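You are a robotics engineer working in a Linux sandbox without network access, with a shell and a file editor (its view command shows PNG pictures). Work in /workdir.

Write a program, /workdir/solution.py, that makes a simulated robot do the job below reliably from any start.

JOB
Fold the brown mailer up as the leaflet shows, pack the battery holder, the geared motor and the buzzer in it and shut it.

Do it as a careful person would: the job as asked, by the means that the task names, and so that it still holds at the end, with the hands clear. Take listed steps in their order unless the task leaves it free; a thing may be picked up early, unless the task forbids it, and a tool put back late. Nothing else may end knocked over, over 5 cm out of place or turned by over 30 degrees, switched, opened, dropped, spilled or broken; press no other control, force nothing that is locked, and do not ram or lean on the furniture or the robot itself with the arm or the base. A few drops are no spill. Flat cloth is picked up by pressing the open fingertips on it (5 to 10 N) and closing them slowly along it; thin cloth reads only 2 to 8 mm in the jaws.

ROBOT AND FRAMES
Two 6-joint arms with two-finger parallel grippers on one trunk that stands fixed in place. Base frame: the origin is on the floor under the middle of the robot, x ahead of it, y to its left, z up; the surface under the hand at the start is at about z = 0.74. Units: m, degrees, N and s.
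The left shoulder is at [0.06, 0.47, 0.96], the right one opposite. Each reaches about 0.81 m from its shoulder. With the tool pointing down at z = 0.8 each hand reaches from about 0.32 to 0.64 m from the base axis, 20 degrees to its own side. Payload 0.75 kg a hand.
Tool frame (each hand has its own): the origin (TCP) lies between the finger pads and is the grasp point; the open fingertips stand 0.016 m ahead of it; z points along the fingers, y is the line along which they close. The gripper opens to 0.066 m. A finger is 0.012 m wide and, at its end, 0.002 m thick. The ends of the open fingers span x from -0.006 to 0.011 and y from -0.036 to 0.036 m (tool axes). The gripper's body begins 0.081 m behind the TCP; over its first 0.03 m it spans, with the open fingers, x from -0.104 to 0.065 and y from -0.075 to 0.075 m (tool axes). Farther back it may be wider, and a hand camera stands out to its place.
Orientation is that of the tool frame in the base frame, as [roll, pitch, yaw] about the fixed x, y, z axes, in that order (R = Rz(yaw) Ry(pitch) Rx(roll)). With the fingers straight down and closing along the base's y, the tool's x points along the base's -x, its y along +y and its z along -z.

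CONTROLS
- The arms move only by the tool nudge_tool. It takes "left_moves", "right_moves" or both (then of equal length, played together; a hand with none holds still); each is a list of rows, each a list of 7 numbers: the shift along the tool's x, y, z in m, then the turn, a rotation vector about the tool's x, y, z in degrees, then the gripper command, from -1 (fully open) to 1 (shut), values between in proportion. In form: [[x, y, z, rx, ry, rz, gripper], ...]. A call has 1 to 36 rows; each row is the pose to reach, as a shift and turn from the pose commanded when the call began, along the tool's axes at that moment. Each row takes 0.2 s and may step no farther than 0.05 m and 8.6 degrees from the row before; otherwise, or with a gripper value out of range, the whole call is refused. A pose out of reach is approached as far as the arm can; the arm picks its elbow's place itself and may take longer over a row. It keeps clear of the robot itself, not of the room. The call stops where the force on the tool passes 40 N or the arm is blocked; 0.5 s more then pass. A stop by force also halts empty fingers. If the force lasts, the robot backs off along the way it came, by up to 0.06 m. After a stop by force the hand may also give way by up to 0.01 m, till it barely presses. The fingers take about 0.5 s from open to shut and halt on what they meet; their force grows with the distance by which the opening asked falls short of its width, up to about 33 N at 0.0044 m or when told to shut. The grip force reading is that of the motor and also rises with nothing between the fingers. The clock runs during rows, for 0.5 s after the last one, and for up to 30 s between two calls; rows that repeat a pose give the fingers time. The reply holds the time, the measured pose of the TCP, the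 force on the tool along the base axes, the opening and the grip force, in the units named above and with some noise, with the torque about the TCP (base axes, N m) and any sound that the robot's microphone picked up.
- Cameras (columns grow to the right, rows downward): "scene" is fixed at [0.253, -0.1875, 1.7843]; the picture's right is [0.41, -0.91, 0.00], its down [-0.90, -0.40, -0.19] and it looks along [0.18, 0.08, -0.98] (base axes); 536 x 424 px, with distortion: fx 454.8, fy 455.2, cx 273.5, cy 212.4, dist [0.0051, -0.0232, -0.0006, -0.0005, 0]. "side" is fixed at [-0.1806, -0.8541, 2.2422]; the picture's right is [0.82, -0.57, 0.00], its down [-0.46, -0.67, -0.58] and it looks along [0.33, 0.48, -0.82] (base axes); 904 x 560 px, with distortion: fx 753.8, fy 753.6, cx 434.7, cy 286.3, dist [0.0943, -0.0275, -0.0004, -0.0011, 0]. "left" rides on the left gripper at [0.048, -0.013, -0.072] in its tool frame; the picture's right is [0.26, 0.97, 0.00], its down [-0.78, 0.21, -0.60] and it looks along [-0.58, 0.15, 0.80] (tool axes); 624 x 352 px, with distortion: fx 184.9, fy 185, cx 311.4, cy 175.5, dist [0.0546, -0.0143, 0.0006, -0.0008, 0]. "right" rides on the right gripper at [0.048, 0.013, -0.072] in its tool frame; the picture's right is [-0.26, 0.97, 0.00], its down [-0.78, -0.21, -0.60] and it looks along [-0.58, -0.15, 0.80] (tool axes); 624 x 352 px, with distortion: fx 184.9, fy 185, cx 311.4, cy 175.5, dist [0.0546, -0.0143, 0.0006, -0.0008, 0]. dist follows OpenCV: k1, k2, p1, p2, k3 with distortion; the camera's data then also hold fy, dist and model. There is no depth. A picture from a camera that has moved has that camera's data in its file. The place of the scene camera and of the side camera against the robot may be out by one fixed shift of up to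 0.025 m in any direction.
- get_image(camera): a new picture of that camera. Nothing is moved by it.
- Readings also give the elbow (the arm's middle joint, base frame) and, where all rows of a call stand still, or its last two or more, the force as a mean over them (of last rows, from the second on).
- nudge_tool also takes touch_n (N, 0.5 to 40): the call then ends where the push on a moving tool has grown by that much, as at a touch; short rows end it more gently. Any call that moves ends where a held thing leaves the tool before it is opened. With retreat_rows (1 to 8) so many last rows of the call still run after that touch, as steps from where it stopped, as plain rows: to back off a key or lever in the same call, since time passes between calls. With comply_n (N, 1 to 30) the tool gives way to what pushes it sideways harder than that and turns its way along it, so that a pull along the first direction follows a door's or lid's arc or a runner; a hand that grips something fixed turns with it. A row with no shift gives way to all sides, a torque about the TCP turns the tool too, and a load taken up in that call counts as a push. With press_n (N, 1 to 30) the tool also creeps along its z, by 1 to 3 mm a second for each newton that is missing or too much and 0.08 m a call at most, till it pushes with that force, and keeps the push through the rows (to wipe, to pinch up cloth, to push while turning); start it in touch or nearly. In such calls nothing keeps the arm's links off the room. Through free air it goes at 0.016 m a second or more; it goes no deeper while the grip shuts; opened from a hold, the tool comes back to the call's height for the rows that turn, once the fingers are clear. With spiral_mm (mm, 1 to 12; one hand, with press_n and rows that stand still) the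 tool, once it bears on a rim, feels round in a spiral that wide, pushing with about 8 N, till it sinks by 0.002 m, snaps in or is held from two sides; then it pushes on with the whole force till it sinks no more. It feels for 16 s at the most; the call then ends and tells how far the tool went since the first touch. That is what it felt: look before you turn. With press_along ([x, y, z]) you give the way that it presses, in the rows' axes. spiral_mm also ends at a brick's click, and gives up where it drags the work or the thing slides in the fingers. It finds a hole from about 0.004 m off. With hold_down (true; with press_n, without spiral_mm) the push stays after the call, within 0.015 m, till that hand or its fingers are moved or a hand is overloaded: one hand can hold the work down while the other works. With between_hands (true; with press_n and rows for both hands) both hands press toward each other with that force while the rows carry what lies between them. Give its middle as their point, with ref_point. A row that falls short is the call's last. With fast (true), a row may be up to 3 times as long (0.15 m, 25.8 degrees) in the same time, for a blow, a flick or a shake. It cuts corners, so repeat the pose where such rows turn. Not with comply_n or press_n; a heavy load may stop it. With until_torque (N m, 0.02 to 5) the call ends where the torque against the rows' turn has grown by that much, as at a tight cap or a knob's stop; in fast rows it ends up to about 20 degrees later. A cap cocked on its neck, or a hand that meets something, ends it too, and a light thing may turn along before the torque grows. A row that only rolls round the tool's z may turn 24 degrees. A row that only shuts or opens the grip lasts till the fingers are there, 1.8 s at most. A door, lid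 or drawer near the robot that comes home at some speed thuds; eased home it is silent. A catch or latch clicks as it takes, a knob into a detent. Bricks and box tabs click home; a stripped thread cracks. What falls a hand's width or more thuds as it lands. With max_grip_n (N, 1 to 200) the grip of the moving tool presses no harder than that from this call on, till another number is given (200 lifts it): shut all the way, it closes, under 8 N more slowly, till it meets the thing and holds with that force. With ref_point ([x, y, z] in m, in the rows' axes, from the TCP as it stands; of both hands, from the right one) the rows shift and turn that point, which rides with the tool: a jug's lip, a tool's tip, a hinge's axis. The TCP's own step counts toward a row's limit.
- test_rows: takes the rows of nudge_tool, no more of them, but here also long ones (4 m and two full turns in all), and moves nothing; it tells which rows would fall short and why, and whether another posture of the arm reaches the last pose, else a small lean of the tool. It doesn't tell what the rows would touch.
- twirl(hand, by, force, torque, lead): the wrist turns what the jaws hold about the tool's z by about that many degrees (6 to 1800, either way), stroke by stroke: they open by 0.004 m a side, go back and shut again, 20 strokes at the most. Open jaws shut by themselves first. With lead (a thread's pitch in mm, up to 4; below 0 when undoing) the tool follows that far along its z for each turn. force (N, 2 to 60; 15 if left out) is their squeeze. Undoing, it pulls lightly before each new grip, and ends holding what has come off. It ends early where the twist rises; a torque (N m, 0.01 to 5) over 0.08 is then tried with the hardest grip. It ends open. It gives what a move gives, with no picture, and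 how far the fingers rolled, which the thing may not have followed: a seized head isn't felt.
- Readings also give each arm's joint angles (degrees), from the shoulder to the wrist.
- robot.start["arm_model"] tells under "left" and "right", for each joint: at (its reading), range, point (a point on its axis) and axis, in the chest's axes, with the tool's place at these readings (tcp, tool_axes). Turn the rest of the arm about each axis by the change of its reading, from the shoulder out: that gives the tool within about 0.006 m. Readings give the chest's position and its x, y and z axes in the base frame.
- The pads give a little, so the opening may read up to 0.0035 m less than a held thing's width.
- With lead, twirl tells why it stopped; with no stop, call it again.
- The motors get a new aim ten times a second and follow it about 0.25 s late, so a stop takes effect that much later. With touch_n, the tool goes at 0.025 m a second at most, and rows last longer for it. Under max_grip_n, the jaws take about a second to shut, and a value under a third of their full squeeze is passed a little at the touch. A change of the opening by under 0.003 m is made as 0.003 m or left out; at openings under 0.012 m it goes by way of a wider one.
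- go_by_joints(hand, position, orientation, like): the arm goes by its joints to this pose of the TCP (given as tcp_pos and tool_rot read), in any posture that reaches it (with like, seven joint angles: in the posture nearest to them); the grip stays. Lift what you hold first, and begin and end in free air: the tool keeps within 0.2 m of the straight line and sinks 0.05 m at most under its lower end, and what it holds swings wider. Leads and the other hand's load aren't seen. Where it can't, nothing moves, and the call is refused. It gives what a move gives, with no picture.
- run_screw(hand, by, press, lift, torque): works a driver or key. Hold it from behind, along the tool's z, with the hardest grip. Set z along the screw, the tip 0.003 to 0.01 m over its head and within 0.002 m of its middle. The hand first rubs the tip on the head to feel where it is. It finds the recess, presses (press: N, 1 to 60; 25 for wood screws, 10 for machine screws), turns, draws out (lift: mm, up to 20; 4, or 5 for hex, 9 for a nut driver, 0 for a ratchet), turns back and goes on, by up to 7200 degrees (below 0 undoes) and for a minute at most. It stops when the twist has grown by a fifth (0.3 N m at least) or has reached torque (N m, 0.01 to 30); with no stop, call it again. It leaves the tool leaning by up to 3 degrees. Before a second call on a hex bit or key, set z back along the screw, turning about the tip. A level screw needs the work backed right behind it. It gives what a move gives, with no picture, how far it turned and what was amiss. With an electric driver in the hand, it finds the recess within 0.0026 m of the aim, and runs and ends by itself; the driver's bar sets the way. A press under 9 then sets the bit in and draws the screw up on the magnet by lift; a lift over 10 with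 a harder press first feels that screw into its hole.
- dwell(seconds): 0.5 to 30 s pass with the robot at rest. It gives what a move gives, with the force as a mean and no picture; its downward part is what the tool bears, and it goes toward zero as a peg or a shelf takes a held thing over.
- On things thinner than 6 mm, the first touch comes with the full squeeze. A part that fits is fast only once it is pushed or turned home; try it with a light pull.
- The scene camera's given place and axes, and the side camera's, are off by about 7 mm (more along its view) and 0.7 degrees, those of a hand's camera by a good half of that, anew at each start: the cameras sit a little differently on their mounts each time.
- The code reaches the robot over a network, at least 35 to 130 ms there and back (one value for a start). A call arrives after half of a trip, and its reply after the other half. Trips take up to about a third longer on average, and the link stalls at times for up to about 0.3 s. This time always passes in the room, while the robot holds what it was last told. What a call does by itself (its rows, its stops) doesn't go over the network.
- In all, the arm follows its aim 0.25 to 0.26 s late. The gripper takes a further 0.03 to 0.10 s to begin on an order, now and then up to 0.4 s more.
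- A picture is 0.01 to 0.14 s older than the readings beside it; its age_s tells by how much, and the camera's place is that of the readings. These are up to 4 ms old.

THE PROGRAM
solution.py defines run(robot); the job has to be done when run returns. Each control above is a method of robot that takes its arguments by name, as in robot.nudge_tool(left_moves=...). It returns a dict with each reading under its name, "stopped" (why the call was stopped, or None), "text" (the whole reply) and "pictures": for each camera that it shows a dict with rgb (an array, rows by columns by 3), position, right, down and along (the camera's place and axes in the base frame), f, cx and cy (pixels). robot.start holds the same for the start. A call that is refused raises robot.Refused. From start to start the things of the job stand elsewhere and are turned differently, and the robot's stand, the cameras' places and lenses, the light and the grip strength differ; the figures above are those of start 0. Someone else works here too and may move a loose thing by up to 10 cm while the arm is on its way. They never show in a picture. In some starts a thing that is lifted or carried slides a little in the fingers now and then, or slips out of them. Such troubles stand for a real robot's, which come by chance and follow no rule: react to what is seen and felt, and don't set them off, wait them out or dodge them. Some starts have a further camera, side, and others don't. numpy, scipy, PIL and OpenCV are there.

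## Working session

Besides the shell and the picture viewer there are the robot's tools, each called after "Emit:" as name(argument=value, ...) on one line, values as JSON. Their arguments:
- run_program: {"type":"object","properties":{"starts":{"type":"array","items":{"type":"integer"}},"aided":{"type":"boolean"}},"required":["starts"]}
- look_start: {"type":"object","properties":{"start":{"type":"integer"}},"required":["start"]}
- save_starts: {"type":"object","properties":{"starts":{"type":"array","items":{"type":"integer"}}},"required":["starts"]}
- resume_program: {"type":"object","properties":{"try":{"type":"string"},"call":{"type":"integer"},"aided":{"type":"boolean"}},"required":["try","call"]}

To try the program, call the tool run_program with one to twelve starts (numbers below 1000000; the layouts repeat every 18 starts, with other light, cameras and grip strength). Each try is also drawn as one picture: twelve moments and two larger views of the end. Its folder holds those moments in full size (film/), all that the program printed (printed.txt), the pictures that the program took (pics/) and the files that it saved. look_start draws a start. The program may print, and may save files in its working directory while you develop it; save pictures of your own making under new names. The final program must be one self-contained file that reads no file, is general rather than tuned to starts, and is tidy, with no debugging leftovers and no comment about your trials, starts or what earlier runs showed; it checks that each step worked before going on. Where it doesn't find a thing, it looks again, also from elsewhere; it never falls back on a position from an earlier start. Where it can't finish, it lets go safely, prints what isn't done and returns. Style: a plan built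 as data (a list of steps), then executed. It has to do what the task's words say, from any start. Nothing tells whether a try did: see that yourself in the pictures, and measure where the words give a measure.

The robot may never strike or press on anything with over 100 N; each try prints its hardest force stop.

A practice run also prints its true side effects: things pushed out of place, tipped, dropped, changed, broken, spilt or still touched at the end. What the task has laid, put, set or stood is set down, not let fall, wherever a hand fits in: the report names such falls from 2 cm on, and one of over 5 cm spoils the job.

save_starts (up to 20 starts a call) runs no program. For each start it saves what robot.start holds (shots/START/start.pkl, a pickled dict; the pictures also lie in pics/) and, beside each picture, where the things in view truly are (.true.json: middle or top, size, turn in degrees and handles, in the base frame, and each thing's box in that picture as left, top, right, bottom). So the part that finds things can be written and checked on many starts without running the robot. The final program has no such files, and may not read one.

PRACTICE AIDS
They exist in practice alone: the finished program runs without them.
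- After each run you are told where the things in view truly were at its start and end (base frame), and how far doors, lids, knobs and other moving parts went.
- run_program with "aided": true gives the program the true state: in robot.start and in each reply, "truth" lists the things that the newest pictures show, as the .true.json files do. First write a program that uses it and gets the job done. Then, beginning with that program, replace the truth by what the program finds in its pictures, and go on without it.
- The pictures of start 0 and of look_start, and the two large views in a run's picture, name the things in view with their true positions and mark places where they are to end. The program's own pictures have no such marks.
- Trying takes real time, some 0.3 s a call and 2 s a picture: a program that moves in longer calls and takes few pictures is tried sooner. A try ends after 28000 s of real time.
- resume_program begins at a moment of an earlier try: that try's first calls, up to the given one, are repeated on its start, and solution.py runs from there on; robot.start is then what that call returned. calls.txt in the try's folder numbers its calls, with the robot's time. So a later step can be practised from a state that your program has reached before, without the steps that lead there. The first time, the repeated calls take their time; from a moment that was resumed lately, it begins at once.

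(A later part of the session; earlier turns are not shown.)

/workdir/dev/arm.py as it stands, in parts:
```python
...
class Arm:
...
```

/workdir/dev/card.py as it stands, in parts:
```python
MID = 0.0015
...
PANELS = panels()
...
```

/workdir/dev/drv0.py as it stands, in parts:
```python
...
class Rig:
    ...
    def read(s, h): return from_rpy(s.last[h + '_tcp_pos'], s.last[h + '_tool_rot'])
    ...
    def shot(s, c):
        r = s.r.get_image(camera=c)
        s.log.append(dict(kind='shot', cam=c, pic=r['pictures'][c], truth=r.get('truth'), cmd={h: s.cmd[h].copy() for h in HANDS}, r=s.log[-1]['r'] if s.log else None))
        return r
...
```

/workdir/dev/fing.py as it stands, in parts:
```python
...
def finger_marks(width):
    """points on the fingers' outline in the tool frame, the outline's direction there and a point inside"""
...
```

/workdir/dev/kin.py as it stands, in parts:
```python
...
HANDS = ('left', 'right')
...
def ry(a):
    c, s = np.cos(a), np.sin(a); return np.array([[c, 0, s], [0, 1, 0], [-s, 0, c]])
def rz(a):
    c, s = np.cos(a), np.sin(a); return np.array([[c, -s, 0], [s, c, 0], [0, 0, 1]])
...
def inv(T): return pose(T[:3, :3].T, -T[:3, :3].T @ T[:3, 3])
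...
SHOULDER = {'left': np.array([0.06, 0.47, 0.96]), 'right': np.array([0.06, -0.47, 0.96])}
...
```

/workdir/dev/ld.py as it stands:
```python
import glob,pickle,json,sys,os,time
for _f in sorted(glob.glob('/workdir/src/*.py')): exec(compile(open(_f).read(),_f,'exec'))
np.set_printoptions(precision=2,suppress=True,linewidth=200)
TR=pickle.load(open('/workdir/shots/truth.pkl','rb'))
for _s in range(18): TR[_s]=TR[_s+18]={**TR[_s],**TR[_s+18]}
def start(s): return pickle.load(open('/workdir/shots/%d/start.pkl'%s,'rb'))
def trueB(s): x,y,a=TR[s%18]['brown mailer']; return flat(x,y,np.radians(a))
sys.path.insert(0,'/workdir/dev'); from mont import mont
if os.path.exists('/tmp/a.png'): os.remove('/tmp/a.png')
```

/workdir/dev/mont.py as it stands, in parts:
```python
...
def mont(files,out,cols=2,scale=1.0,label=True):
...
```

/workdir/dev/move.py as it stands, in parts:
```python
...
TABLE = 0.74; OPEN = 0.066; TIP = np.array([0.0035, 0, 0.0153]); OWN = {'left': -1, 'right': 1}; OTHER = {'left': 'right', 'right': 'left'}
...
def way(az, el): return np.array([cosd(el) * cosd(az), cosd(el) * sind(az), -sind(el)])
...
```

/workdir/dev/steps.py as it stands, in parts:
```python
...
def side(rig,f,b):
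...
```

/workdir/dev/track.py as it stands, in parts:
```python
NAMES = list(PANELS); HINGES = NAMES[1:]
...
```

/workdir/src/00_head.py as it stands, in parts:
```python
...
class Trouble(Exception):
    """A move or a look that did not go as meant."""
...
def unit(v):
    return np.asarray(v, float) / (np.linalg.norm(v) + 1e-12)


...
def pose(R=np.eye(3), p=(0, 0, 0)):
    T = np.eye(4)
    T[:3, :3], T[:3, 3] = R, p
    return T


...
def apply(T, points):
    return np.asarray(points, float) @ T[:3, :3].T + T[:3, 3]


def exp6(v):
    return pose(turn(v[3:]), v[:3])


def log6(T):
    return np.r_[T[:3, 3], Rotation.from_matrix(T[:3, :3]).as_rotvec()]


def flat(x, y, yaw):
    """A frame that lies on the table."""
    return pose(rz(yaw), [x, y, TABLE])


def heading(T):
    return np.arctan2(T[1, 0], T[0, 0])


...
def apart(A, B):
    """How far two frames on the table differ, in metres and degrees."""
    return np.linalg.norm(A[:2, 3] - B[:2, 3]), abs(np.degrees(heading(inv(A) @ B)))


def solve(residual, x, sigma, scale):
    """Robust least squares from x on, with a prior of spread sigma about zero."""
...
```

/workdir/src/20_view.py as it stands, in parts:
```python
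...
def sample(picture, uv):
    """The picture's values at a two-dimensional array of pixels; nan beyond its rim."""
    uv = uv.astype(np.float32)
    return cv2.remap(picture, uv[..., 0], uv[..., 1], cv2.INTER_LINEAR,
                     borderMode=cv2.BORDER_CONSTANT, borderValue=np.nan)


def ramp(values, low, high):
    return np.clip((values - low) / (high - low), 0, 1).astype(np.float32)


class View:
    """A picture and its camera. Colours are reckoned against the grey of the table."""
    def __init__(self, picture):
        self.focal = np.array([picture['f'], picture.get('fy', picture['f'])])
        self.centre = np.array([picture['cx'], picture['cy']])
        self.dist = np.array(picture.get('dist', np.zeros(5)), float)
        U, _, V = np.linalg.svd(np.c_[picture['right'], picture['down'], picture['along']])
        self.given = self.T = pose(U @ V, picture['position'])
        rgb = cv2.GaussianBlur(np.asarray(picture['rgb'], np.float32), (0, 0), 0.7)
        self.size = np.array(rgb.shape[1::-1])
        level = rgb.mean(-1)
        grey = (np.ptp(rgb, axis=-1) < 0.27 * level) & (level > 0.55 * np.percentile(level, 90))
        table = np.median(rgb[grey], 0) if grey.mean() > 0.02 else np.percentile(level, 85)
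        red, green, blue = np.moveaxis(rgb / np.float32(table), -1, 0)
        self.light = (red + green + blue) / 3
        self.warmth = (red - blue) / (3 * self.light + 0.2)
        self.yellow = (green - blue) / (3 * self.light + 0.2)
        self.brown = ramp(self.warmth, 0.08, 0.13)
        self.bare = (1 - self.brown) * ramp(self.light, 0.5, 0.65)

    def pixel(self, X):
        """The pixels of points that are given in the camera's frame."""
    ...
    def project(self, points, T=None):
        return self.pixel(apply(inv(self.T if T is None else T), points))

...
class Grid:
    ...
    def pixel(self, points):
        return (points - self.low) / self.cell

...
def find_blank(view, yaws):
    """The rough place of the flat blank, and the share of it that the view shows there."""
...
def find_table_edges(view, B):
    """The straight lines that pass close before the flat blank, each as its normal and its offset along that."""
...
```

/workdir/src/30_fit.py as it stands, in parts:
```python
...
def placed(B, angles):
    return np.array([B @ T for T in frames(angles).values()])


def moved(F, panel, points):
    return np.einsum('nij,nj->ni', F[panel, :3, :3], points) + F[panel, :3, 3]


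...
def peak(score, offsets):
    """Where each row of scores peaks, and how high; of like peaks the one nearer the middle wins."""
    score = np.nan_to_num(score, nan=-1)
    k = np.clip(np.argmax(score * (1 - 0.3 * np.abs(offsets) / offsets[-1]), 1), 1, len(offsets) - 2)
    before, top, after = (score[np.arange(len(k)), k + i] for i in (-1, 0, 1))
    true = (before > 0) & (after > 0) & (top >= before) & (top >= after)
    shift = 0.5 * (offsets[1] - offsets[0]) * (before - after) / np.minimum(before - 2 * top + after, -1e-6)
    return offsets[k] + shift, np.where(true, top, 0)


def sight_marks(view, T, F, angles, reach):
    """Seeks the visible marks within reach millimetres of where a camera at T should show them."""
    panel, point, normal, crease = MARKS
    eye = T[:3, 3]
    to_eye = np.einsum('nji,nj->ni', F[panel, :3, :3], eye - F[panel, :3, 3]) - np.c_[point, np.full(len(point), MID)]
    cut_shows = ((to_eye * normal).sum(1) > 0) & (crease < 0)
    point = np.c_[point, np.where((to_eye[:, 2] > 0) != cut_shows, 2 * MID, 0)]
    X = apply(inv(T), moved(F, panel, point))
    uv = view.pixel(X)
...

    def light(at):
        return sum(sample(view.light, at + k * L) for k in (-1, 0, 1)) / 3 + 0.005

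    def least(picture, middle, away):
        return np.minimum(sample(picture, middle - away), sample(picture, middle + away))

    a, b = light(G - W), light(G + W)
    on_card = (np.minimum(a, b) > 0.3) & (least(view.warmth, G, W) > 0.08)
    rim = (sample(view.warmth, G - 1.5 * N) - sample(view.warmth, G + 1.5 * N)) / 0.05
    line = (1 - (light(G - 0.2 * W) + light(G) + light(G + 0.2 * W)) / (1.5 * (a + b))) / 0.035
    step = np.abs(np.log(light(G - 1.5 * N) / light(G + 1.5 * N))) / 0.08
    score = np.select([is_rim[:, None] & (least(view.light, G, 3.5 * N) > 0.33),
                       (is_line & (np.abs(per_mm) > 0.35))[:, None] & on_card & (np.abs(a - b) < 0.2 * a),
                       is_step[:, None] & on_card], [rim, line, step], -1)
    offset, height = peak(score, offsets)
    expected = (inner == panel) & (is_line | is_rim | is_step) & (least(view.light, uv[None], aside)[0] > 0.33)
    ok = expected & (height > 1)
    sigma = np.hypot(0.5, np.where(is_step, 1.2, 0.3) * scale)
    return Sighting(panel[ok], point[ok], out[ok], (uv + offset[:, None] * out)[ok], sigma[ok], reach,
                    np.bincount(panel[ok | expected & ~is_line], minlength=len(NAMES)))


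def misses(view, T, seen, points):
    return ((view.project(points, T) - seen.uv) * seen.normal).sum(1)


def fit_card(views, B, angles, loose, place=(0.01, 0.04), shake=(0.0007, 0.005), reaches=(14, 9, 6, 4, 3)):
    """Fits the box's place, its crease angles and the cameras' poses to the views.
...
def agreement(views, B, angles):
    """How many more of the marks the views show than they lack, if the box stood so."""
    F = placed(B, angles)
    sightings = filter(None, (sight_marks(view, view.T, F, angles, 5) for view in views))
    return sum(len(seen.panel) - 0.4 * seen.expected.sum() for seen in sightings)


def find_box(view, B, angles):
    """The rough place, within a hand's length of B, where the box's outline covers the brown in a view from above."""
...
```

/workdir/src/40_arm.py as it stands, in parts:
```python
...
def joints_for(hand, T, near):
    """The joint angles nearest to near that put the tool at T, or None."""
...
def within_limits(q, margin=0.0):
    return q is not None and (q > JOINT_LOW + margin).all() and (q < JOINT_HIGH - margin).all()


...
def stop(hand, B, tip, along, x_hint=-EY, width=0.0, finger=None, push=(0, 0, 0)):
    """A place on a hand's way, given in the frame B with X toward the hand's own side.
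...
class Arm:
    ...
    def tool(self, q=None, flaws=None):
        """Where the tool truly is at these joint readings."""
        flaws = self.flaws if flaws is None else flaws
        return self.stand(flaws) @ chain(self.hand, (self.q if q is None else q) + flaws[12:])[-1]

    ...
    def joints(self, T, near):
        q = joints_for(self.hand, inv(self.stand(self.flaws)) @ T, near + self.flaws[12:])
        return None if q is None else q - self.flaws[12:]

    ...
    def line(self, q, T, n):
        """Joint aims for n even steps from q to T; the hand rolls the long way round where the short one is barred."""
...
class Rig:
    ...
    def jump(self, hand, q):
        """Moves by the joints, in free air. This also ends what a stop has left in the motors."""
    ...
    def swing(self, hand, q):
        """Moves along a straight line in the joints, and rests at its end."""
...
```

```bash
cd /workdir && cat > src/50_survey.py <<'E'
# ---------------------------------------------------------------- looking

LOOKS = [  # the tool's tilt, its bearing and roll, and the spot looked at, ahead of the blank's middle and aside
    (10, 90, 0, 0.02, 0.08), (40, 60, 50, 0.06, 0.08), (50, 100, 100, 0.0, 0.1), (15, 130, 60, 0.0, 0.02),
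    (45, 110, -20, 0.08, 0.06), (40, 25, -50, 0.1, 0.06), (15, 0, -80, 0.04, 0.08), (50, 70, 0, 0.0, 0.03)]
EASY_POSTURE = np.radians([0, 10, 90, 0, 80, 0])
SQUARE = -np.pi / 2                # the yaw at which the lid points straight away from the robot


def hovering(rig, hand, x, aside, z, roll=0):
    """The joint angles at which a hand hangs over the table on its own side."""
    above = stop(hand, flat(x, 0, SQUARE), [aside, 0, z], -EZ, way(roll - 90, 0))
    return rig.arms[hand].joints(above.T, EASY_POSTURE)


def stand_aside(rig):
    for hand in HANDS:
        rig.jump(hand, hovering(rig, hand, 0.28, 0.6, 0.33))


def lookouts(rig):
    """Views of the whole table: the scene camera's with the arms out of its way, then those of the hands."""
    stand_aside(rig)
    yield rig.look('scene')
    for spot, hand in product([(0.32, 0.5, 0.26, 0), (0.32, 0.34, 0.26, 50), (0.45, 0.36, 0.26, 110)], HANDS):
        rig.swing(hand, hovering(rig, hand, *spot))
        yield rig.look(hand)


def sight_fingers(view, mount, width, reach):
    """Seeks the fingers' dark outline within reach pixels of where a camera on this mount should show it."""
    outer, inner = np.array([[0.0083, width / 2 + 0.0019, TIP[2]], [-0.0014, width / 2, TIP[2]]])
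    back, belly = np.array([[0.2, 0.44, -1], [-0.35, 0.1, -1]])
    core = (outer + inner + 0.02 * (back + belly)) / 2
    one = np.array([(p + t * d, d, core) for p, d in ((outer, back), (inner, belly)) for t in np.arange(1, 10) * 0.003]
                   + [(inner + t * EX, EX, core) for t in (0.0025, 0.004, 0.0055, 0.007)])
    points, ways, cores = np.moveaxis(np.r_[one, one * [1, -1, 1]], 1, 0)
    uv = view.project(points, mount)
    out = (view.project(points + 0.001 * ways, mount) - uv)[:, ::-1] * [1, -1]
    out *= (np.sign((out * (uv - view.project(cores, mount))).sum(1)) / np.linalg.norm(out, axis=1))[:, None]
    offsets = np.arange(-reach, reach + 0.01, 0.5)
    dark, before, after, bright = (sample(view.light, uv[:, None] + (offsets[:, None] + k) * out[:, None])
                                   / np.percentile(view.light, 85) for k in (-2.5, -1, 1, 2.5))
    offset, height = peak(np.where((dark < 0.45) & (bright > 0.55), after - before, -1), offsets)
    ok = height > 0.12
    return Sighting(None, points[ok], out[ok], (uv + offset[:, None] * out)[ok], None, reach, None)


def fit_mount(arm, view):
    """Corrects a hand camera's mount by the fingers in its picture, if they show well."""
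    def residual(x):
        return misses(view, arm.given_mount @ exp6(x), seen, seen.point)

    flaw = arm.flaws[6:12]
    for reach in (24, 16, 10, 6, 3):
        seen = sight_fingers(view, arm.given_mount @ exp6(flaw), arm.width, reach)
        flaw = solve(residual, flaw, FLAW_SPREAD[6:12], reach / 4)
    if (np.abs(residual(flaw)) < 0.7).sum() >= 36:
        arm.finger_marks.append((view, seen))
        arm.flaws[6:12] = flaw
        view.T = arm.tool() @ arm.mount()


def register(view, B, shake):
    """Fits a roughly known camera to the flat blank at B."""
    rough, _ = find_blank(view, heading(B) + np.radians(np.arange(-12, 13, 2)))
    fits = []
    for view.T in (view.T, B @ inv(rough) @ view.T):
        fits.append(fit_card([view], B, {}, {}, (1e-6, 1e-6), shake, (26, 18, 12, 8, 5, 3, 3)))
    return max(fits, key=lambda fit: fit.good.sum())


def calibrate(arms, B, shots):
    """Fits both arms' flaws to the camera poses in shots, and returns the blank's place that goes with them."""
    def residual(x):
        blank, parts = B @ pose(rz(x[38]), [x[36], x[37], 0]), []
        for arm, flaws in zip(arms, x[:36].reshape(2, 18)):
            mount = arm.mount(flaws)
            parts += [weight @ log6(inv(blank) @ arm.tool(q, flaws) @ mount @ inv(camera))
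                      for hand, q, camera, weight in shots if hand == arm.hand]
            parts += [misses(view, mount, seen, seen.point) for view, seen in arm.finger_marks]
        return np.concatenate(parts)

    x = np.r_[arms[0].flaws, arms[1].flaws, 0, 0, 0]
    for scale in (30, 2.5):
        x = solve(residual, x, np.r_[FLAW_SPREAD, FLAW_SPREAD, 0.015, 0.015, 0.03], scale)
    arms[0].flaws, arms[1].flaws = x[:36].reshape(2, 18)
    return B @ pose(rz(x[38]), [x[36], x[37], 0])


def looking_at(arm, B, tilt, bearing, roll, ahead, aside):
    """The joint angles for one of LOOKS, drawn in toward the shoulder as far as the reach demands."""
    tilt, bearing, roll = np.radians([tilt, OWN[arm.hand] * bearing, OWN[arm.hand] * roll])
    R = rz(bearing) @ ry(-tilt) @ rz(roll - bearing) @ ry(np.pi)
    gaze = R @ unit([-0.3, 0, 0.95])
    p = B[:3, 3] + [ahead, -OWN[arm.hand] * aside, 0] - gaze * 0.18 / max(-gaze[2], 0.7) - R @ arm.given_mount[:3, 3]
    p = np.maximum(p, [0.3, -1, TABLE + 0.09])
    for share in np.linspace(0, 1, 30):
        q = arm.joints(pose(R, p + share * ([0.35, SHOULDER[arm.hand][1], p[2]] - p)), EASY_POSTURE)
        if within_limits(q, 0.08) and q[2] > 0.5:
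            return q
    raise Trouble('the mailer lies out of reach')


def survey(rig):
    """Finds the flat blank and uses it as a chart, to learn the arms' flaws and the cameras' true places."""
    arms, shots = list(rig.arms.values()), []
    for arm in arms:
        arm.flaws, arm.finger_marks = np.zeros(18), []
    for view in lookouts(rig):
        B, share = find_blank(view, np.radians(np.arange(-180, 180, 4)))
        if share > 0.45:
            break
    else:
        raise Trouble('the mailer is not to be seen')
    stand_aside(rig)
    before = rig.look('scene')
    for arm in arms:
        aside = arm.aim
        for look in LOOKS:
            rig.swing(arm.hand, looking_at(arm, B, *look))
            view = rig.look(arm.hand)
            if len(arm.finger_marks) < 2:
                fit_mount(arm, view)
            fit = register(view, B, (0.015, 0.06))
            if fit.good.sum() > max(60, 0.7 * fit.expected.sum()):
                spread = np.linalg.inv(fit.information[-6:, -6:] + np.eye(6)) + np.diag(np.repeat([4e-4, 2e-3], 3) ** 2)
                shots.append((arm.hand, arm.q, inv(B) @ fit.cameras[0], np.linalg.inv(np.linalg.cholesky(spread))))
                B = calibrate(arms, B, shots)
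        rig.swing(arm.hand, aside)
        if sum(shot[0] == arm.hand for shot in shots) < 5 or not arm.finger_marks:
            raise Trouble(f'the {arm.hand} camera got too few clear views')
    after = rig.look('scene')
    first, after.T = (register(view, B, (0.02, 0.012)).cameras[0] for view in (before, after))
    if np.abs(apply(inv(B) @ first @ inv(after.T) @ B, CORNERS) - CORNERS)[:, :2].max() > 0.004:
        raise Trouble('the mailer was moved during the survey')
    rig.scene, rig.B = after.T, B
    rig.table = np.r_[find_table_edges(after, B), [(-1, 0, -apply(B, CORNERS)[:, 0].max())]]


def see(rig, search=None, cameras=HANDS):
    """Finds the box anew; search gives the least and the greatest angle of the creases that may have moved far."""
    def refit(B, angles):
        return fit_card(views, B, angles, dict.fromkeys(search, 8.0))

    def merit(fit):
        return fit.good.sum() - 0.4 * fit.expected.sum()

    search = search or {}
    views = [rig.look(camera) for camera in ('scene', *cameras)]
    fit = refit(rig.B, rig.angles)
    rough = find_box(views[0], rig.B, rig.angles)
    if np.any(np.greater(apart(rough, fit.B), (0.008, 3))):
        fit = max(fit, refit(rough, rig.angles), key=merit)
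    angles = dict(fit.angles)
    for name, (low, high) in search.items():
        angles[name] = max([angles[name], *np.arange(low, high + 1, 6)],
                           key=lambda angle: agreement(views, fit.B, {**angles, name: angle}))
    if angles != fit.angles:
        fit = max(fit, refit(fit.B, angles), key=merit)
    if fit.good.sum() < max(30, 0.5 * fit.expected.sum()):
        raise Trouble('the mailer does not look as it should')
    rig.B, rig.angles = fit.B, fit.angles


E
cat > /tmp/old.py <<'E'
import pickle,glob
class _Any:
    def __setstate__(s,d): s.__dict__.update(d)
class _U(pickle.Unpickler):
    def find_class(s,m,n): return super().find_class(m,n) if m.startswith(('numpy','scipy','builtins','collections')) else _Any
old,_,st=_U(open('/workdir/runs/056_start14/ck_sides.pkl','rb')).load()
S=start(14); arms={h:Arm(h,S) for h in HANDS}
for h in HANDS: arms[h].flaws=old.arm[h].x
def true_state(tr):
    T={t['name'].replace('brown mailer ',''):t for t in tr}; ren={'front wall':'front','back wall':'back','tuck flap':'tuck'}; m=T.get('brown mailer')
    return (old.G@flat(*m['centre'][:2],np.radians(m['yaw'])) if m else None),{ren.get(n,n.replace(' wall top',' top').replace(' wall','').replace(' lid wing',' wing')):t['now'] for n,t in T.items() if 'now' in t}
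v=View(S['pictures']['scene']); B0=true_state(json.load(open('/workdir/shots/14/pics/000_scene.true.json'))['things'])[0]
t0=time.time(); f=register(v,B0,(0.02,0.012)); SC=f.cameras[0]; print('scene',f.good.sum(),f.expected.sum(),log6(inv(v.given)@SC)*[1e3,1e3,1e3,57,57,57],time.time()-t0)
def load(run,n):
    f=glob.glob('/workdir/runs/%s*/p%03d_*.pkl'%(run,n))[0]; cam=f.split('_')[-1][:-4]; p,tr=pickle.load(open(f,'rb')); v=View(p); v.rgb=p['rgb']; v.cam=cam
    if cam in HANDS: a=arms[cam]; v.T=a.tool(joints_for(cam,v.given@inv(a.given_mount),EASY_POSTURE))@a.mount()
    else: v.T=SC
    return v,true_state(tr)
E
cat > /tmp/t.py <<'E'
exec(open('/workdir/dev/ld.py').read()); exec(open('/tmp/old.py').read())
A={}; rng=np.random.default_rng(0)
for run in ('050','053','056','057'):
    for f in sorted(glob.glob('/workdir/runs/%s*/p*_*.pkl'%run)):
        n=int(f.split('/')[-1][1:4]); v,(B,a)=load(run,n); A.update(a)
        if v.cam=='side' or B is None: continue
        t0=time.time(); g={j:x+(rng.normal()*3 if abs(x)>3 else 0) for j,x in A.items()}
        fit=fit_card([v],B@pose(rz(0.02),[0.004,-0.004,0]),g,{}); d=log6(inv(B)@fit.B)
        r=''
        if v.cam=='scene': r='rough %.0f %.0f'%tuple(np.array(apart(find_box(v,B@pose(rz(0.3),[0.05,0.05,0]),g),B))*[1e3,1])
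        print(run,n,v.cam[0],'%d/%d'%(fit.good.sum(),fit.expected.sum()),'%.1f %.1f %.1f'%(d[0]*1e3,d[1]*1e3,d[5]*57),r,end=' | ')
print(time.time()-t0)
E
python3 /tmp/t.py
```

```text
scene 151 251 [-7.43 20.02 -1.41 -0.06  0.2  -0.31] 0.31995368003845215
050 67 l 46/64 -0.9 -0.9 -0.1  | 050 69 l 34/57 0.3 -0.5 -0.0  | 050 71 l 36/55 0.5 -1.3 -0.0  | 050 73 s 124/270 -0.9 0.4 0.5 rough 5 0 | 050 74 l 34/61 0.3 -0.9 0.4  | 050 92 s 112/251 -0.9 0.4 0.4 rough 7 2 | 053 130 s 48/270 6.8 -0.7 -0.3 rough 101 40 | 053 131 r 3/74 2.4 -1.2 1.2  | 053 147 s 58/288 -1.9 -0.4 -0.2 rough 20 5 | 053 148 r 49/233 -0.1 0.5 -0.6  | 053 164 s 74/279 -2.1 0.2 -0.0 rough 4 0 | 053 165 l 19/219 0.9 -0.8 0.5  | 056 174 s 139/283 0.5 -0.5 -0.0 rough 5 0 | 056 175 r 56/170 -0.6 -0.2 0.1  | 056 180 s 111/268 1.1 -0.3 0.1 rough 5 2 | 056 181 r 65/114 0.7 0.6 -0.1  | 056 186 s 134/249 1.1 -1.0 0.5 rough 2 2 | 056 187 r 23/95 -1.4 -0.3 1.1  | 056 190 r 6/25 6.4 -1.2 2.2  | 056 192 r 2/6 2.7 -4.2 1.2  | 056 194 r 5/10 1.8 -4.0 1.3  | 056 196 r 6/16 2.9 -1.5 0.7  | 056 198 r 0/6 4.0 -4.0 1.1  | 056 202 s 114/240 1.4 0.7 -0.2 rough 4 0 | 056 203 r 34/61 -0.4 -1.0 -1.1  | 056 212 s 62/182 -0.9 -1.2 -0.3 rough 16 3 | 056 213 l 64/145 1.7 -0.4 0.3  | 056 218 s 31/165 1.0 -1.4 0.2 rough 10 2 | 056 219 l 34/112 2.0 0.6 0.7  | 056 221 s 74/193 1.4 0.2 0.6 rough 25 0 | 056 222 l 46/105 2.5 -0.3 0.2  | 056 225 l 0/3 4.0 -4.0 1.1  | 056 227 l 0/1 4.0 -4.0 1.1  | 056 229 l 0/1 4.0 -4.0 1.1  | 056 231 l 0/5 4.0 -4.0 1.1  | 056 233 l 0/0 4.0 -4.0 1.1  | 056 237 s 93/220 3.7 -0.5 1.0 rough 4 2 | 056 238 l 23/56 0.7 -5.4 1.0  | 057 244 s 45/199 6.2 -1.3 0.8 rough 31 2 | 057 245 r 45/95 -0.4 0.6 -0.1  | 057 249 r 32/140 -0.1 0.3 -0.1  | 057 251 r 60/136 -0.1 -1.6 -0.4  | 057 253 r 56/95 1.1 4.1 -0.1  | 057 257 s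 93/259 0.7 0.0 -0.1 rough 5 0 | 057 258 r 90/180 0.8 1.1 -0.3  | 057 264 s 43/136 1.2 -0.2 0.9 rough 16 0 | 057 265 l 58/99 0.7 1.1 0.5  | 057 269 l 19/129 1.7 -1.6 0.3  | 057 271 l 77/137 1.5 0.2 1.0  | 057 273 l 53/105 1.0 -2.0 1.2  | 057 277 s 73/165 1.6 0.4 0.3 rough 31 2 | 057 278 l 77/194 1.3 1.5 0.7  | 057 285 s 52/228 -1.3 0.3 0.3 rough 31 2 | 057 288 s 76/146 2.8 -0.3 0.4 rough 24 0 | 057 291 s 91/143 3.4 -0.1 0.5 rough 5 0 | 057 294 s 85/162 1.3 -0.1 0.4 rough 11 0 | 057 299 s 40/101 1.2 -1.5 0.4 rough 2 0 | 057 302 s 62/151 1.1 -0.1 0.2 rough 2 0 | 057 305 s 60/102 1.9 0.0 0.1 rough 4 0 | 057 308 s 47/80 2.3 -1.2 -0.2 rough 9 3 | 057 311 s 66/144 -1.9 0.3 0.2 rough 4 0 | 057 315 s 42/125 -3.1 0.4 0.2 rough 1 0 | 057 320 s 36/90 2.6 0.7 0.3 rough 4 0 | 0.17090511322021484
```

```bash
cd /workdir && cat > dev/ov.py <<'E'
def overlay(v,rgb,T,B,angles,crop=0.55):
    im=(255*(rgb[...,::-1]/255.)**0.8).astype(np.uint8); F=placed(B,angles); M=np.array([[1.,0,0],[0,1,0]])
    if T[2,3]>1.5:
        c=v.project(B[None,:3,3]+[0.02,0,0.03],T)[0]; k=624/crop/1.3/(v.focal[0]/(T[2,3]-TABLE)); M=np.array([[k,0,312-k*c[0]],[0,k,176-k*c[1]]]); im=cv2.warpAffine(im,M,(624,352),flags=cv2.INTER_CUBIC)
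    px=lambda uv:uv@M[:,:2].T+M[:,2]
    for i,p in enumerate(PANELS.values()):
        O=p.outline; O=np.concatenate([np.linspace(a,b,8) for a,b in zip(O,np.roll(O,-1,0))]); X=apply(inv(T)@F[i],np.c_[O,0*O[:,0]+MID]); uv=px(v.pixel(X)); ok=(X[:,2]>0.01)&(np.hypot(X[:,0],X[:,1])<2.05*X[:,2])
        for k in range(len(O)-1):
            if ok[k] and ok[k+1] and k%2: cv2.line(im,tuple((uv[k]*8).astype(int).tolist()),tuple((uv[k+1]*8).astype(int).tolist()),(255,0,0),1,cv2.LINE_AA,3)
    g=sight_marks(v,T,F,angles,3)
    if g:
        for u,e,s in zip(px(g.uv),misses(v,T,g,moved(F,g.panel,g.point)),g.sigma): cv2.circle(im,tuple(u.round().astype(int).tolist()),2,(0,255,0) if abs(e)<2.2*s else (0,0,255),-1)
    return im
E
cat > /tmp/t.py <<'E'
exec(open('/workdir/dev/ld.py').read()); exec(open('/tmp/old.py').read()); exec(open('/workdir/dev/ov.py').read())
A={}; ims=[]
for run in ('050','053','056','057'):
    for f in sorted(glob.glob('/workdir/runs/%s*/p*_*.pkl'%run)):
        n=int(f.split('/')[-1][1:4]); v,(B,a)=load(run,n); A.update(a)
        if n in (130,148,165): ims+=[overlay(v,v.rgb,v.T,B,A),overlay(v,np.dstack([ramp(v.warmth,0,0.2)*255]*3),v.T,B,A)]
mont(ims,'/tmp/a.png',2,0.9)
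E
python3 /tmp/t.py
```

```text
scene 151 251 [-7.43 20.02 -1.41 -0.06  0.2  -0.31] 0.2887449264526367
```

View /tmp/a.png

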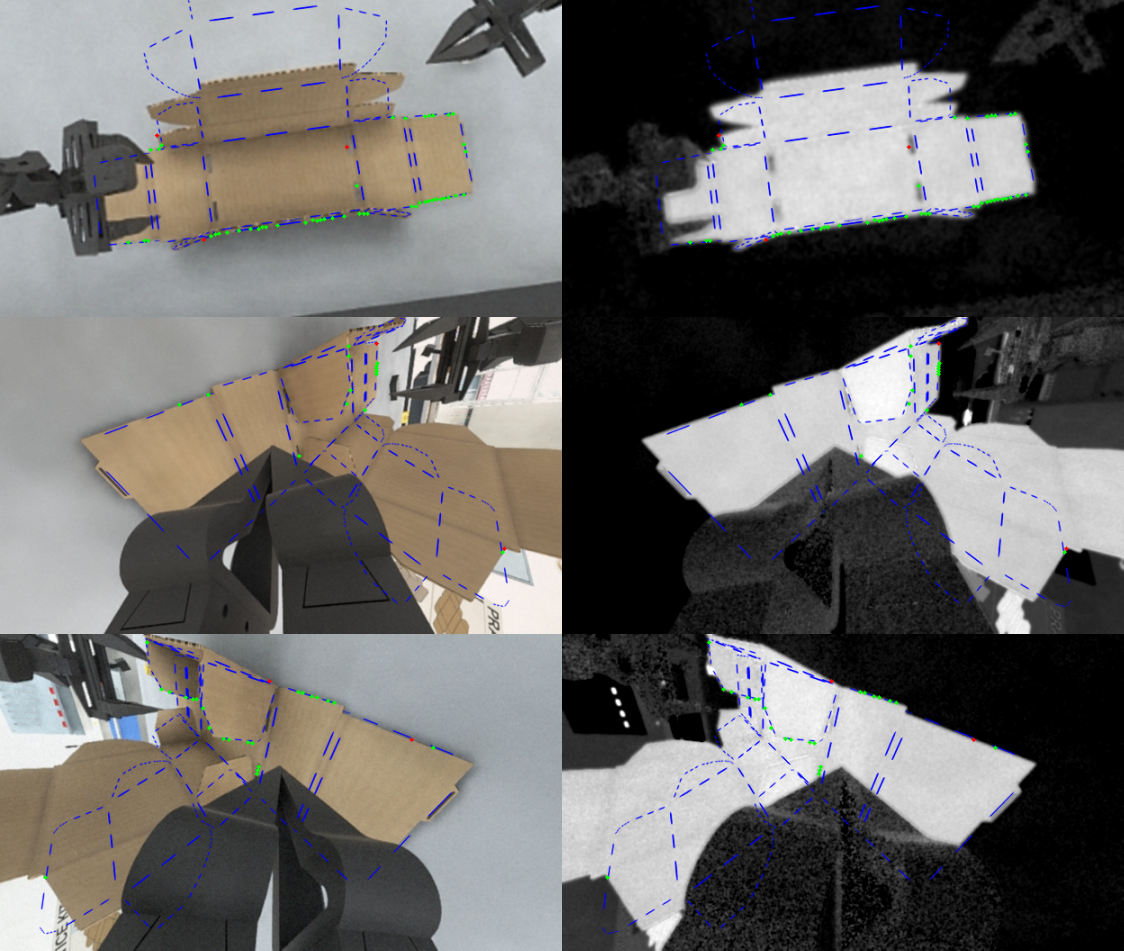

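```bash
cd /workdir && python3 - <<'E'
s=open('src/30_fit.py').read()
s=s.replace("(least(view.light, G, 3.5 * N) > 0.33)","(least(view.clear, G, 3.5 * N) > 0.5)").replace("(least(view.light, uv[None], aside)[0] > 0.33)","(least(view.clear, uv[None], aside)[0] > 0.5)")
s=s.replace("on_card = (np.minimum(a, b) > 0.3) & (least(view.warmth, G, W) > 0.08)","on_card = least(view.brown, G, W) > 0.5")
open('src/30_fit.py','w').write(s)
s=open('src/20_view.py').read()
s=s.replace('''ramp(self.light, 0.5, 0.65)
''','''ramp(self.light, 0.5, 0.65)
        self.clear = self.brown + self.bare          # not hidden by the dark arms
''')
open('src/20_view.py','w').write(s)
E
cat > /tmp/t.py <<'E'
exec(open('/workdir/dev/ld.py').read()); exec(open('/tmp/old.py').read()); exec(open('/workdir/dev/ov.py').read())
A={}; ims=[]; V={}; rng=np.random.default_rng(0)
class R:
    def look(s,c): return V[c]
for run in ('050','053','056','057'):
    for f in sorted(glob.glob('/workdir/runs/%s*/p*_*.pkl'%run)):
        n=int(f.split('/')[-1][1:4]); v,(B,a)=load(run,n); A.update(a); V[v.cam]=v
        if n in (74,131,148,165,175,181,187,203,213,219,238,245,258,265,278):
            r=R(); r.B=B@pose(rz(0.02),[0.004,-0.004,0]); r.angles={j:x+(rng.normal()*3 if abs(x)>3 else 0) for j,x in A.items()}; t0=time.time()
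            if n in(131,148,165): r.angles['back']=75
            try: see(r,{'back':(40,100)} if n==131 else None,(v.cam,))
            except Trouble as e: print(e)
            vs=[V['scene'],v]; fit=fit_card(vs,r.B,r.angles,{},reaches=(4,3)); d=log6(inv(B)@r.B)
            print(n,'%d/%d'%(fit.good.sum(),fit.expected.sum()),'%.1f %.1f %.1f'%(d[0]*1e3,d[1]*1e3,d[5]*57),' '.join('%s %.0f/%.0f'%(j,r.angles[j],x) for j,x in A.items() if abs(r.angles[j]-x)>2.5),'%.1fs'%(time.time()-t0))
            if n in (148,238): ims+=[overlay(u,u.rgb,T,fit.B,fit.angles) for u,T in zip(vs,fit.cameras)]
mont(ims,'/tmp/a.png',2,0.9)
E
python3 /tmp/t.py
```

```text
scene 143 248 [-6.8  19.61 -1.62 -0.08  0.17 -0.3 ] 0.30615758895874023
the mailer does not look as it should
74 114/327 4.0 -4.0 1.1  0.3s
the mailer does not look as it should
131 43/342 4.0 -4.0 1.1 back 75/48 0.6s
the mailer does not look as it should
148 122/431 4.0 -4.0 1.1 tuck 16/13 front 84/87 back 75/48 0.3s
the mailer does not look as it should
165 98/440 4.0 -4.0 1.1 tuck 10/13 back 75/48 left back ear 97/93 0.3s
the mailer does not look as it should
175 97/419 4.0 -4.0 1.1 front 92/90 back 73/76 right outer 3/6 0.3s
the mailer does not look as it should
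181 55/357 4.0 -4.0 1.1 right outer 55/50 right top 32/36 right inner 9/4 0.3s
the mailer does not look as it should
187 59/272 4.0 -4.0 1.1 tuck 17/13 right front ear 102/98 back 90/84 right back ear 99/93 left back ear 97/93 right top 32/36 0.4s
the mailer does not look as it should
203 22/237 4.0 -4.0 1.1 front 86/89 right back ear 86/90 right top 76/80 right inner 105/100 0.3s
the mailer does not look as it should
213 15/288 4.0 -4.0 1.1 right front ear 94/90 back 92/88 right back ear 83/90 right top 83/80 0.5s
the mailer does not look as it should
219 61/236 4.0 -4.0 1.1 tuck 19/13 front 86/90 right front ear 92/90 left outer 56/50 right outer 86/90 right top 76/80 0.3s
the mailer does not look as it should
238 64/278 4.0 -4.0 1.1 front 94/90 right front ear 95/90 left outer 94/90 right outer 93/90 right inner 96/100 0.3s
the mailer does not look as it should
245 27/238 4.0 -4.0 1.1 tuck 9/13 left front ear 92/90 back 86/89 left outer 92/90 right back ear 86/90 right outer 83/90 0.4s
the mailer does not look as it should
258 72/396 4.0 -4.0 1.1 right front ear 94/90 left outer 92/90 right back ear 93/90 left top 84/82 left inner 93/98 0.3s
the mailer does not look as it should
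265 57/219 4.0 -4.0 1.1 tuck 9/13 right wing 88/92 right front ear 86/90 right back ear 93/90 left top 85/82 right outer 94/90 left inner 101/98 right top 73/80 right inner 103/100 0.3s
the mailer does not look as it should
278 56/384 4.0 -4.0 1.1 right front ear 84/90 right back ear 93/90 right outer 87/90 right inner 95/100 0.3s
```

View /tmp/a.png

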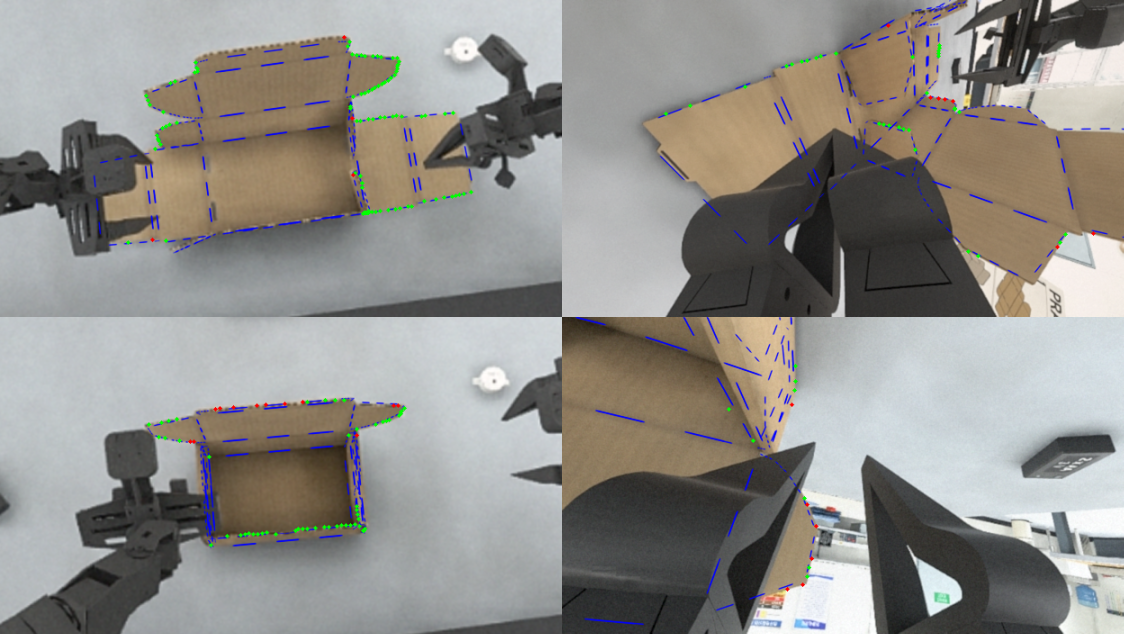

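```bash
cd /workdir && cat > /tmp/t.py <<'E'
exec(open('/workdir/dev/ld.py').read()); exec(open('/tmp/old.py').read()); exec(open('/workdir/dev/ov.py').read())
ims=[overlay(v,S['pictures']['scene']['rgb'],SC,B0,{},0.62)]; print(f.good,f.expected)
v,(B,a)=load('056',175); A=dict(old.ang); A={'front':90,'back':76,'tuck':13,'lid':1,**{k:93 for k in CREASES if 'ear' in k},**a}
f=fit_card([v],B,A,{}); ims.append(overlay(v,v.rgb,f.cameras[0],f.B,f.angles)); print(f.good,f.expected)
mont(ims,'/tmp/a.png',2,1)
E
python3 /tmp/t.py
```

```text
scene 143 248 [-6.8  19.61 -1.62 -0.08  0.17 -0.3 ] 0.28258252143859863
[ 2 42  0  3 35  2  1  8  5  0  3  6  2 18  2  4 10] [ 2 51  0  7 52  3  1 13 19  0  4  8  2 33  6 18 29]
[ 3  0  0  1  0  0  0  0  3  8 12 13  0 11  1  8  0] [ 4  0  0  6  3  0  0  0 11 11 30 25  2 30 23 15  0]
```

View /tmp/a.png

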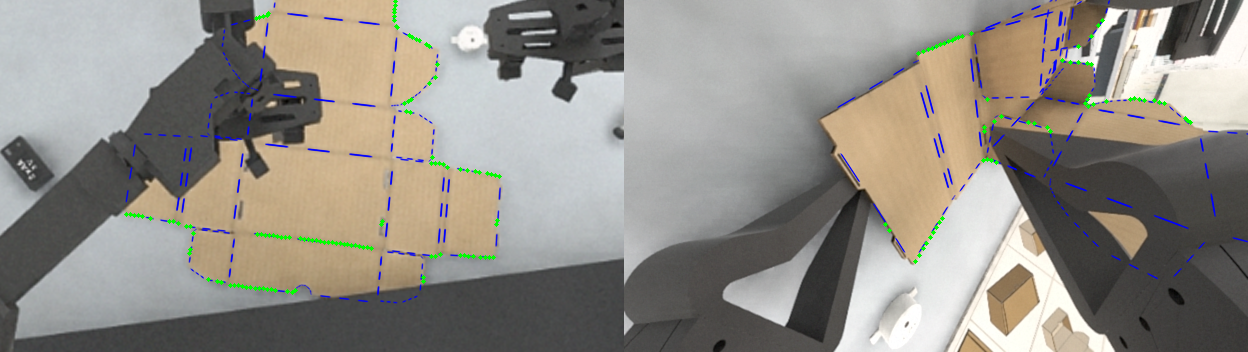

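```bash
cd /workdir && cat > /tmp/t.py <<'E'
exec(open('/workdir/dev/ld.py').read()); exec(open('/tmp/old.py').read())
_p=peak; H=[]
def peak(s,o):
    r=_p(s,o); H.append(r); return r
def rep(v,T,B,A):
    F=placed(B,A); g=sight_marks(v,T,F,A,10); m=-misses(v,T,g,moved(F,g.panel,g.point))
    print(' '.join('%s %d/%d %.1f~%.1f;'%(''.join(w[0] for w in n.split()),(g.panel==i).sum(),g.expected[i],np.median(m[g.panel==i]),m[g.panel==i].std()) for i,n in enumerate(NAMES) if (g.panel==i).sum()>2)); h=H[-1][1]; print(len(m),g.expected.sum(),np.percentile(h[h>0],[5,25,50,75,95]))
rep(v,SC,B0,{})
c=v.project(apply(B0,[[0.148,0.09,0.003]]),SC)[0]; print(c); c=c.round().astype(int); print(v.warmth[c[1],c[0]-6:c[0]+7],v.light[c[1],c[0]-6:c[0]+7])
for s in (0,3,7,21):
    v=View(start(s)['pictures']['scene']); f=register(v,trueB(s),(0.02,0.012)); print(s,f.good.sum(),f.expected.sum()); rep(v,f.cameras[0],trueB(s),{})
E
python3 /tmp/t.py
```

```text
scene 143 248 [-6.8  19.61 -1.62 -0.08  0.17 -0.3 ] 0.2927415370941162
b 3/3 0.4~0.1; f 45/53 -0.0~0.1; l 5/7 0.2~0.5; t 40/52 0.0~0.2; li 9/13 -0.1~0.2; lfe 15/19 0.2~0.5; lw 4/4 -0.1~0.1; ro 6/8 0.1~0.2; ri 24/33 -0.1~0.3; rfe 4/6 1.1~0.0; rbe 12/18 0.0~0.5; rw 18/29 0.2~0.3;
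190 251 [1.43 1.71 2.   2.13 2.28]
[361.3  209.02]
[ 0.15  0.15  0.15  0.15  0.14  0.13  0.11  0.07  0.03  0.01  0.    0.   -0.  ] [0.9  0.91 0.91 0.9  0.91 0.9  0.89 0.92 0.95 0.95 0.96 0.98 1.  ]
0 170 312
b 7/7 0.1~0.1; f 46/63 -0.1~0.1; t 36/52 0.0~0.3; lo 4/6 0.1~0.3; li 15/20 -0.1~0.2; lbe 10/18 -0.2~0.4; lw 17/30 0.2~0.4; ro 5/7 -0.2~0.2; ri 20/33 -0.5~0.3; rfe 15/19 0.1~0.4; rbe 12/18 0.0~0.4; rw 20/29 0.2~0.3;
211 314 [1.43 1.68 1.89 2.11 2.2 ]
3 125 208
f 31/34 -0.0~0.1; l 3/7 0.0~0.4; t 37/52 -0.0~0.3; lo 3/3 0.1~0.2; li 10/13 -0.1~0.1; lfe 12/19 0.1~0.3; lw 9/13 -0.1~0.1; ro 3/4 0.4~0.2; ri 12/17 -0.0~0.2; rbe 9/18 0.5~0.3; rw 20/29 0.1~0.2;
151 211 [1.57 1.83 2.08 2.22 2.32]
7 156 274
f 47/57 0.1~0.2; l 3/7 0.2~0.5; t 33/52 -0.0~0.3; lo 7/7 0.1~0.2; li 24/33 -0.0~0.2; lfe 3/5 1.1~0.1; lw 13/18 0.2~0.3; ro 6/8 0.0~0.1; ri 16/20 -0.1~0.1; rfe 13/19 0.2~0.4; rbe 13/18 -0.2~0.5; rw 18/29 0.4~0.3;
198 280 [1.4  1.64 1.97 2.11 2.23]
21 108 165
f 30/33 -0.0~0.1; t 19/29 -0.0~0.2; lo 4/7 -0.1~0.1; li 17/20 -0.2~0.2; lfe 10/15 -0.1~0.3; lbe 13/18 0.1~0.3; lw 24/29 0.1~0.2; ri 5/8 -0.0~0.1;
125 165 [1.76 2.01 2.21 2.38 2.47]
```

```bash
cd /workdir && python3 - <<'E'
s=open('src/30_fit.py').read()
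i=s.index("    score = np.nan_to_num(score, nan=-1)"); j=s.index("def sight_marks")
s=s[:i]+'''    score = np.nan_to_num(score, nan=-1)
    before, top, after = score[:, :-2], score[:, 1:-1], score[:, 2:]
    height = np.where((before > 0) & (after > 0) & (top >= before) & (top >= after), top, 0)
    place = offsets[1:-1] + np.diff(offsets)[0] / 2 * (before - after) / np.minimum(before - 2 * top + after, -1e-6)
    best = np.arange(len(top)), np.argmax(height * (1 - 0.3 * np.abs(offsets[1:-1]) / offsets[-1]), 1)
    return place[best], height[best]


'''+s[j:]
open('src/30_fit.py','w').write(s)
E
cat > /tmp/t.py <<'E'
exec(open('/workdir/dev/ld.py').read()); exec(open('/tmp/old.py').read()); exec(open('/workdir/dev/ov.py').read())
A={}; ims=[]; V={}; rng=np.random.default_rng(0)
class R:
    def look(s,c): return V[c]
for run in ('050','053','056','057'):
    for f in sorted(glob.glob('/workdir/runs/%s*/p*_*.pkl'%run)):
        n=int(f.split('/')[-1][1:4]); v,(B,a)=load(run,n); A.update(a); V[v.cam]=v
        if n in (74,131,148,165,175,181,187,203,213,219,238,245,258,265,278):
            r=R(); r.B=B@pose(rz(0.02),[0.004,-0.004,0]); r.angles={j:x+(rng.normal()*3 if abs(x)>3 else 0) for j,x in A.items()}; t0=time.time()
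            if n in(131,148,165): r.angles['back']=75
            try: see(r,{'back':(40,100)} if n==131 else None,(v.cam,))
            except Trouble as e: print(e)
            vs=[V['scene'],v]; fit=fit_card(vs,r.B,r.angles,{},reaches=(4,3)); d=log6(inv(B)@r.B)
            print(n,'%d/%d'%(fit.good.sum(),fit.expected.sum()),'%.1f %.1f %.1f'%(d[0]*1e3,d[1]*1e3,d[5]*57),' '.join('%s %.0f/%.0f'%(j,r.angles[j],x) for j,x in A.items() if abs(r.angles[j]-x)>4.5),'%.1fs'%(time.time()-t0))
E
python3 /tmp/t.py
```

```text
scene 248 254 [-12.11  23.57  -0.34   0.12   0.45  -0.38] 0.28087711334228516
74 327/341 -0.6 -0.2 0.4  0.3s
131 256/328 -0.3 0.0 -0.3 back 82/48 0.6s
148 363/431 1.1 0.2 -0.3 lid 2/7 front 83/87 back 76/48 0.3s
165 377/440 -0.4 0.4 0.0 back 76/48 0.2s
175 317/414 0.4 -0.1 0.0  0.2s
181 352/389 0.5 0.1 -0.1 lid 1/7 0.3s
187 175/267 -0.8 0.1 0.8 tuck 18/13 back 91/84 right back ear 99/93 0.4s
203 187/247 0.6 0.6 -0.2 right back ear 85/90 right inner 105/100 0.3s
213 245/327 0.4 0.1 0.6 right front ear 94/90 right back ear 83/90 0.4s
219 144/239 1.4 -1.3 0.4 left outer 55/50 0.3s
238 151/269 1.5 -2.5 0.9 right front ear 95/90 0.3s
245 158/221 -3.7 0.0 -0.1 right outer 81/90 0.4s
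258 308/440 -0.1 0.4 -0.1  0.3s
265 147/256 0.2 0.0 0.0 right top 72/80 0.3s
278 253/425 0.4 0.7 0.3 right front ear 84/90 right outer 85/90 right inner 94/100 0.3s
```

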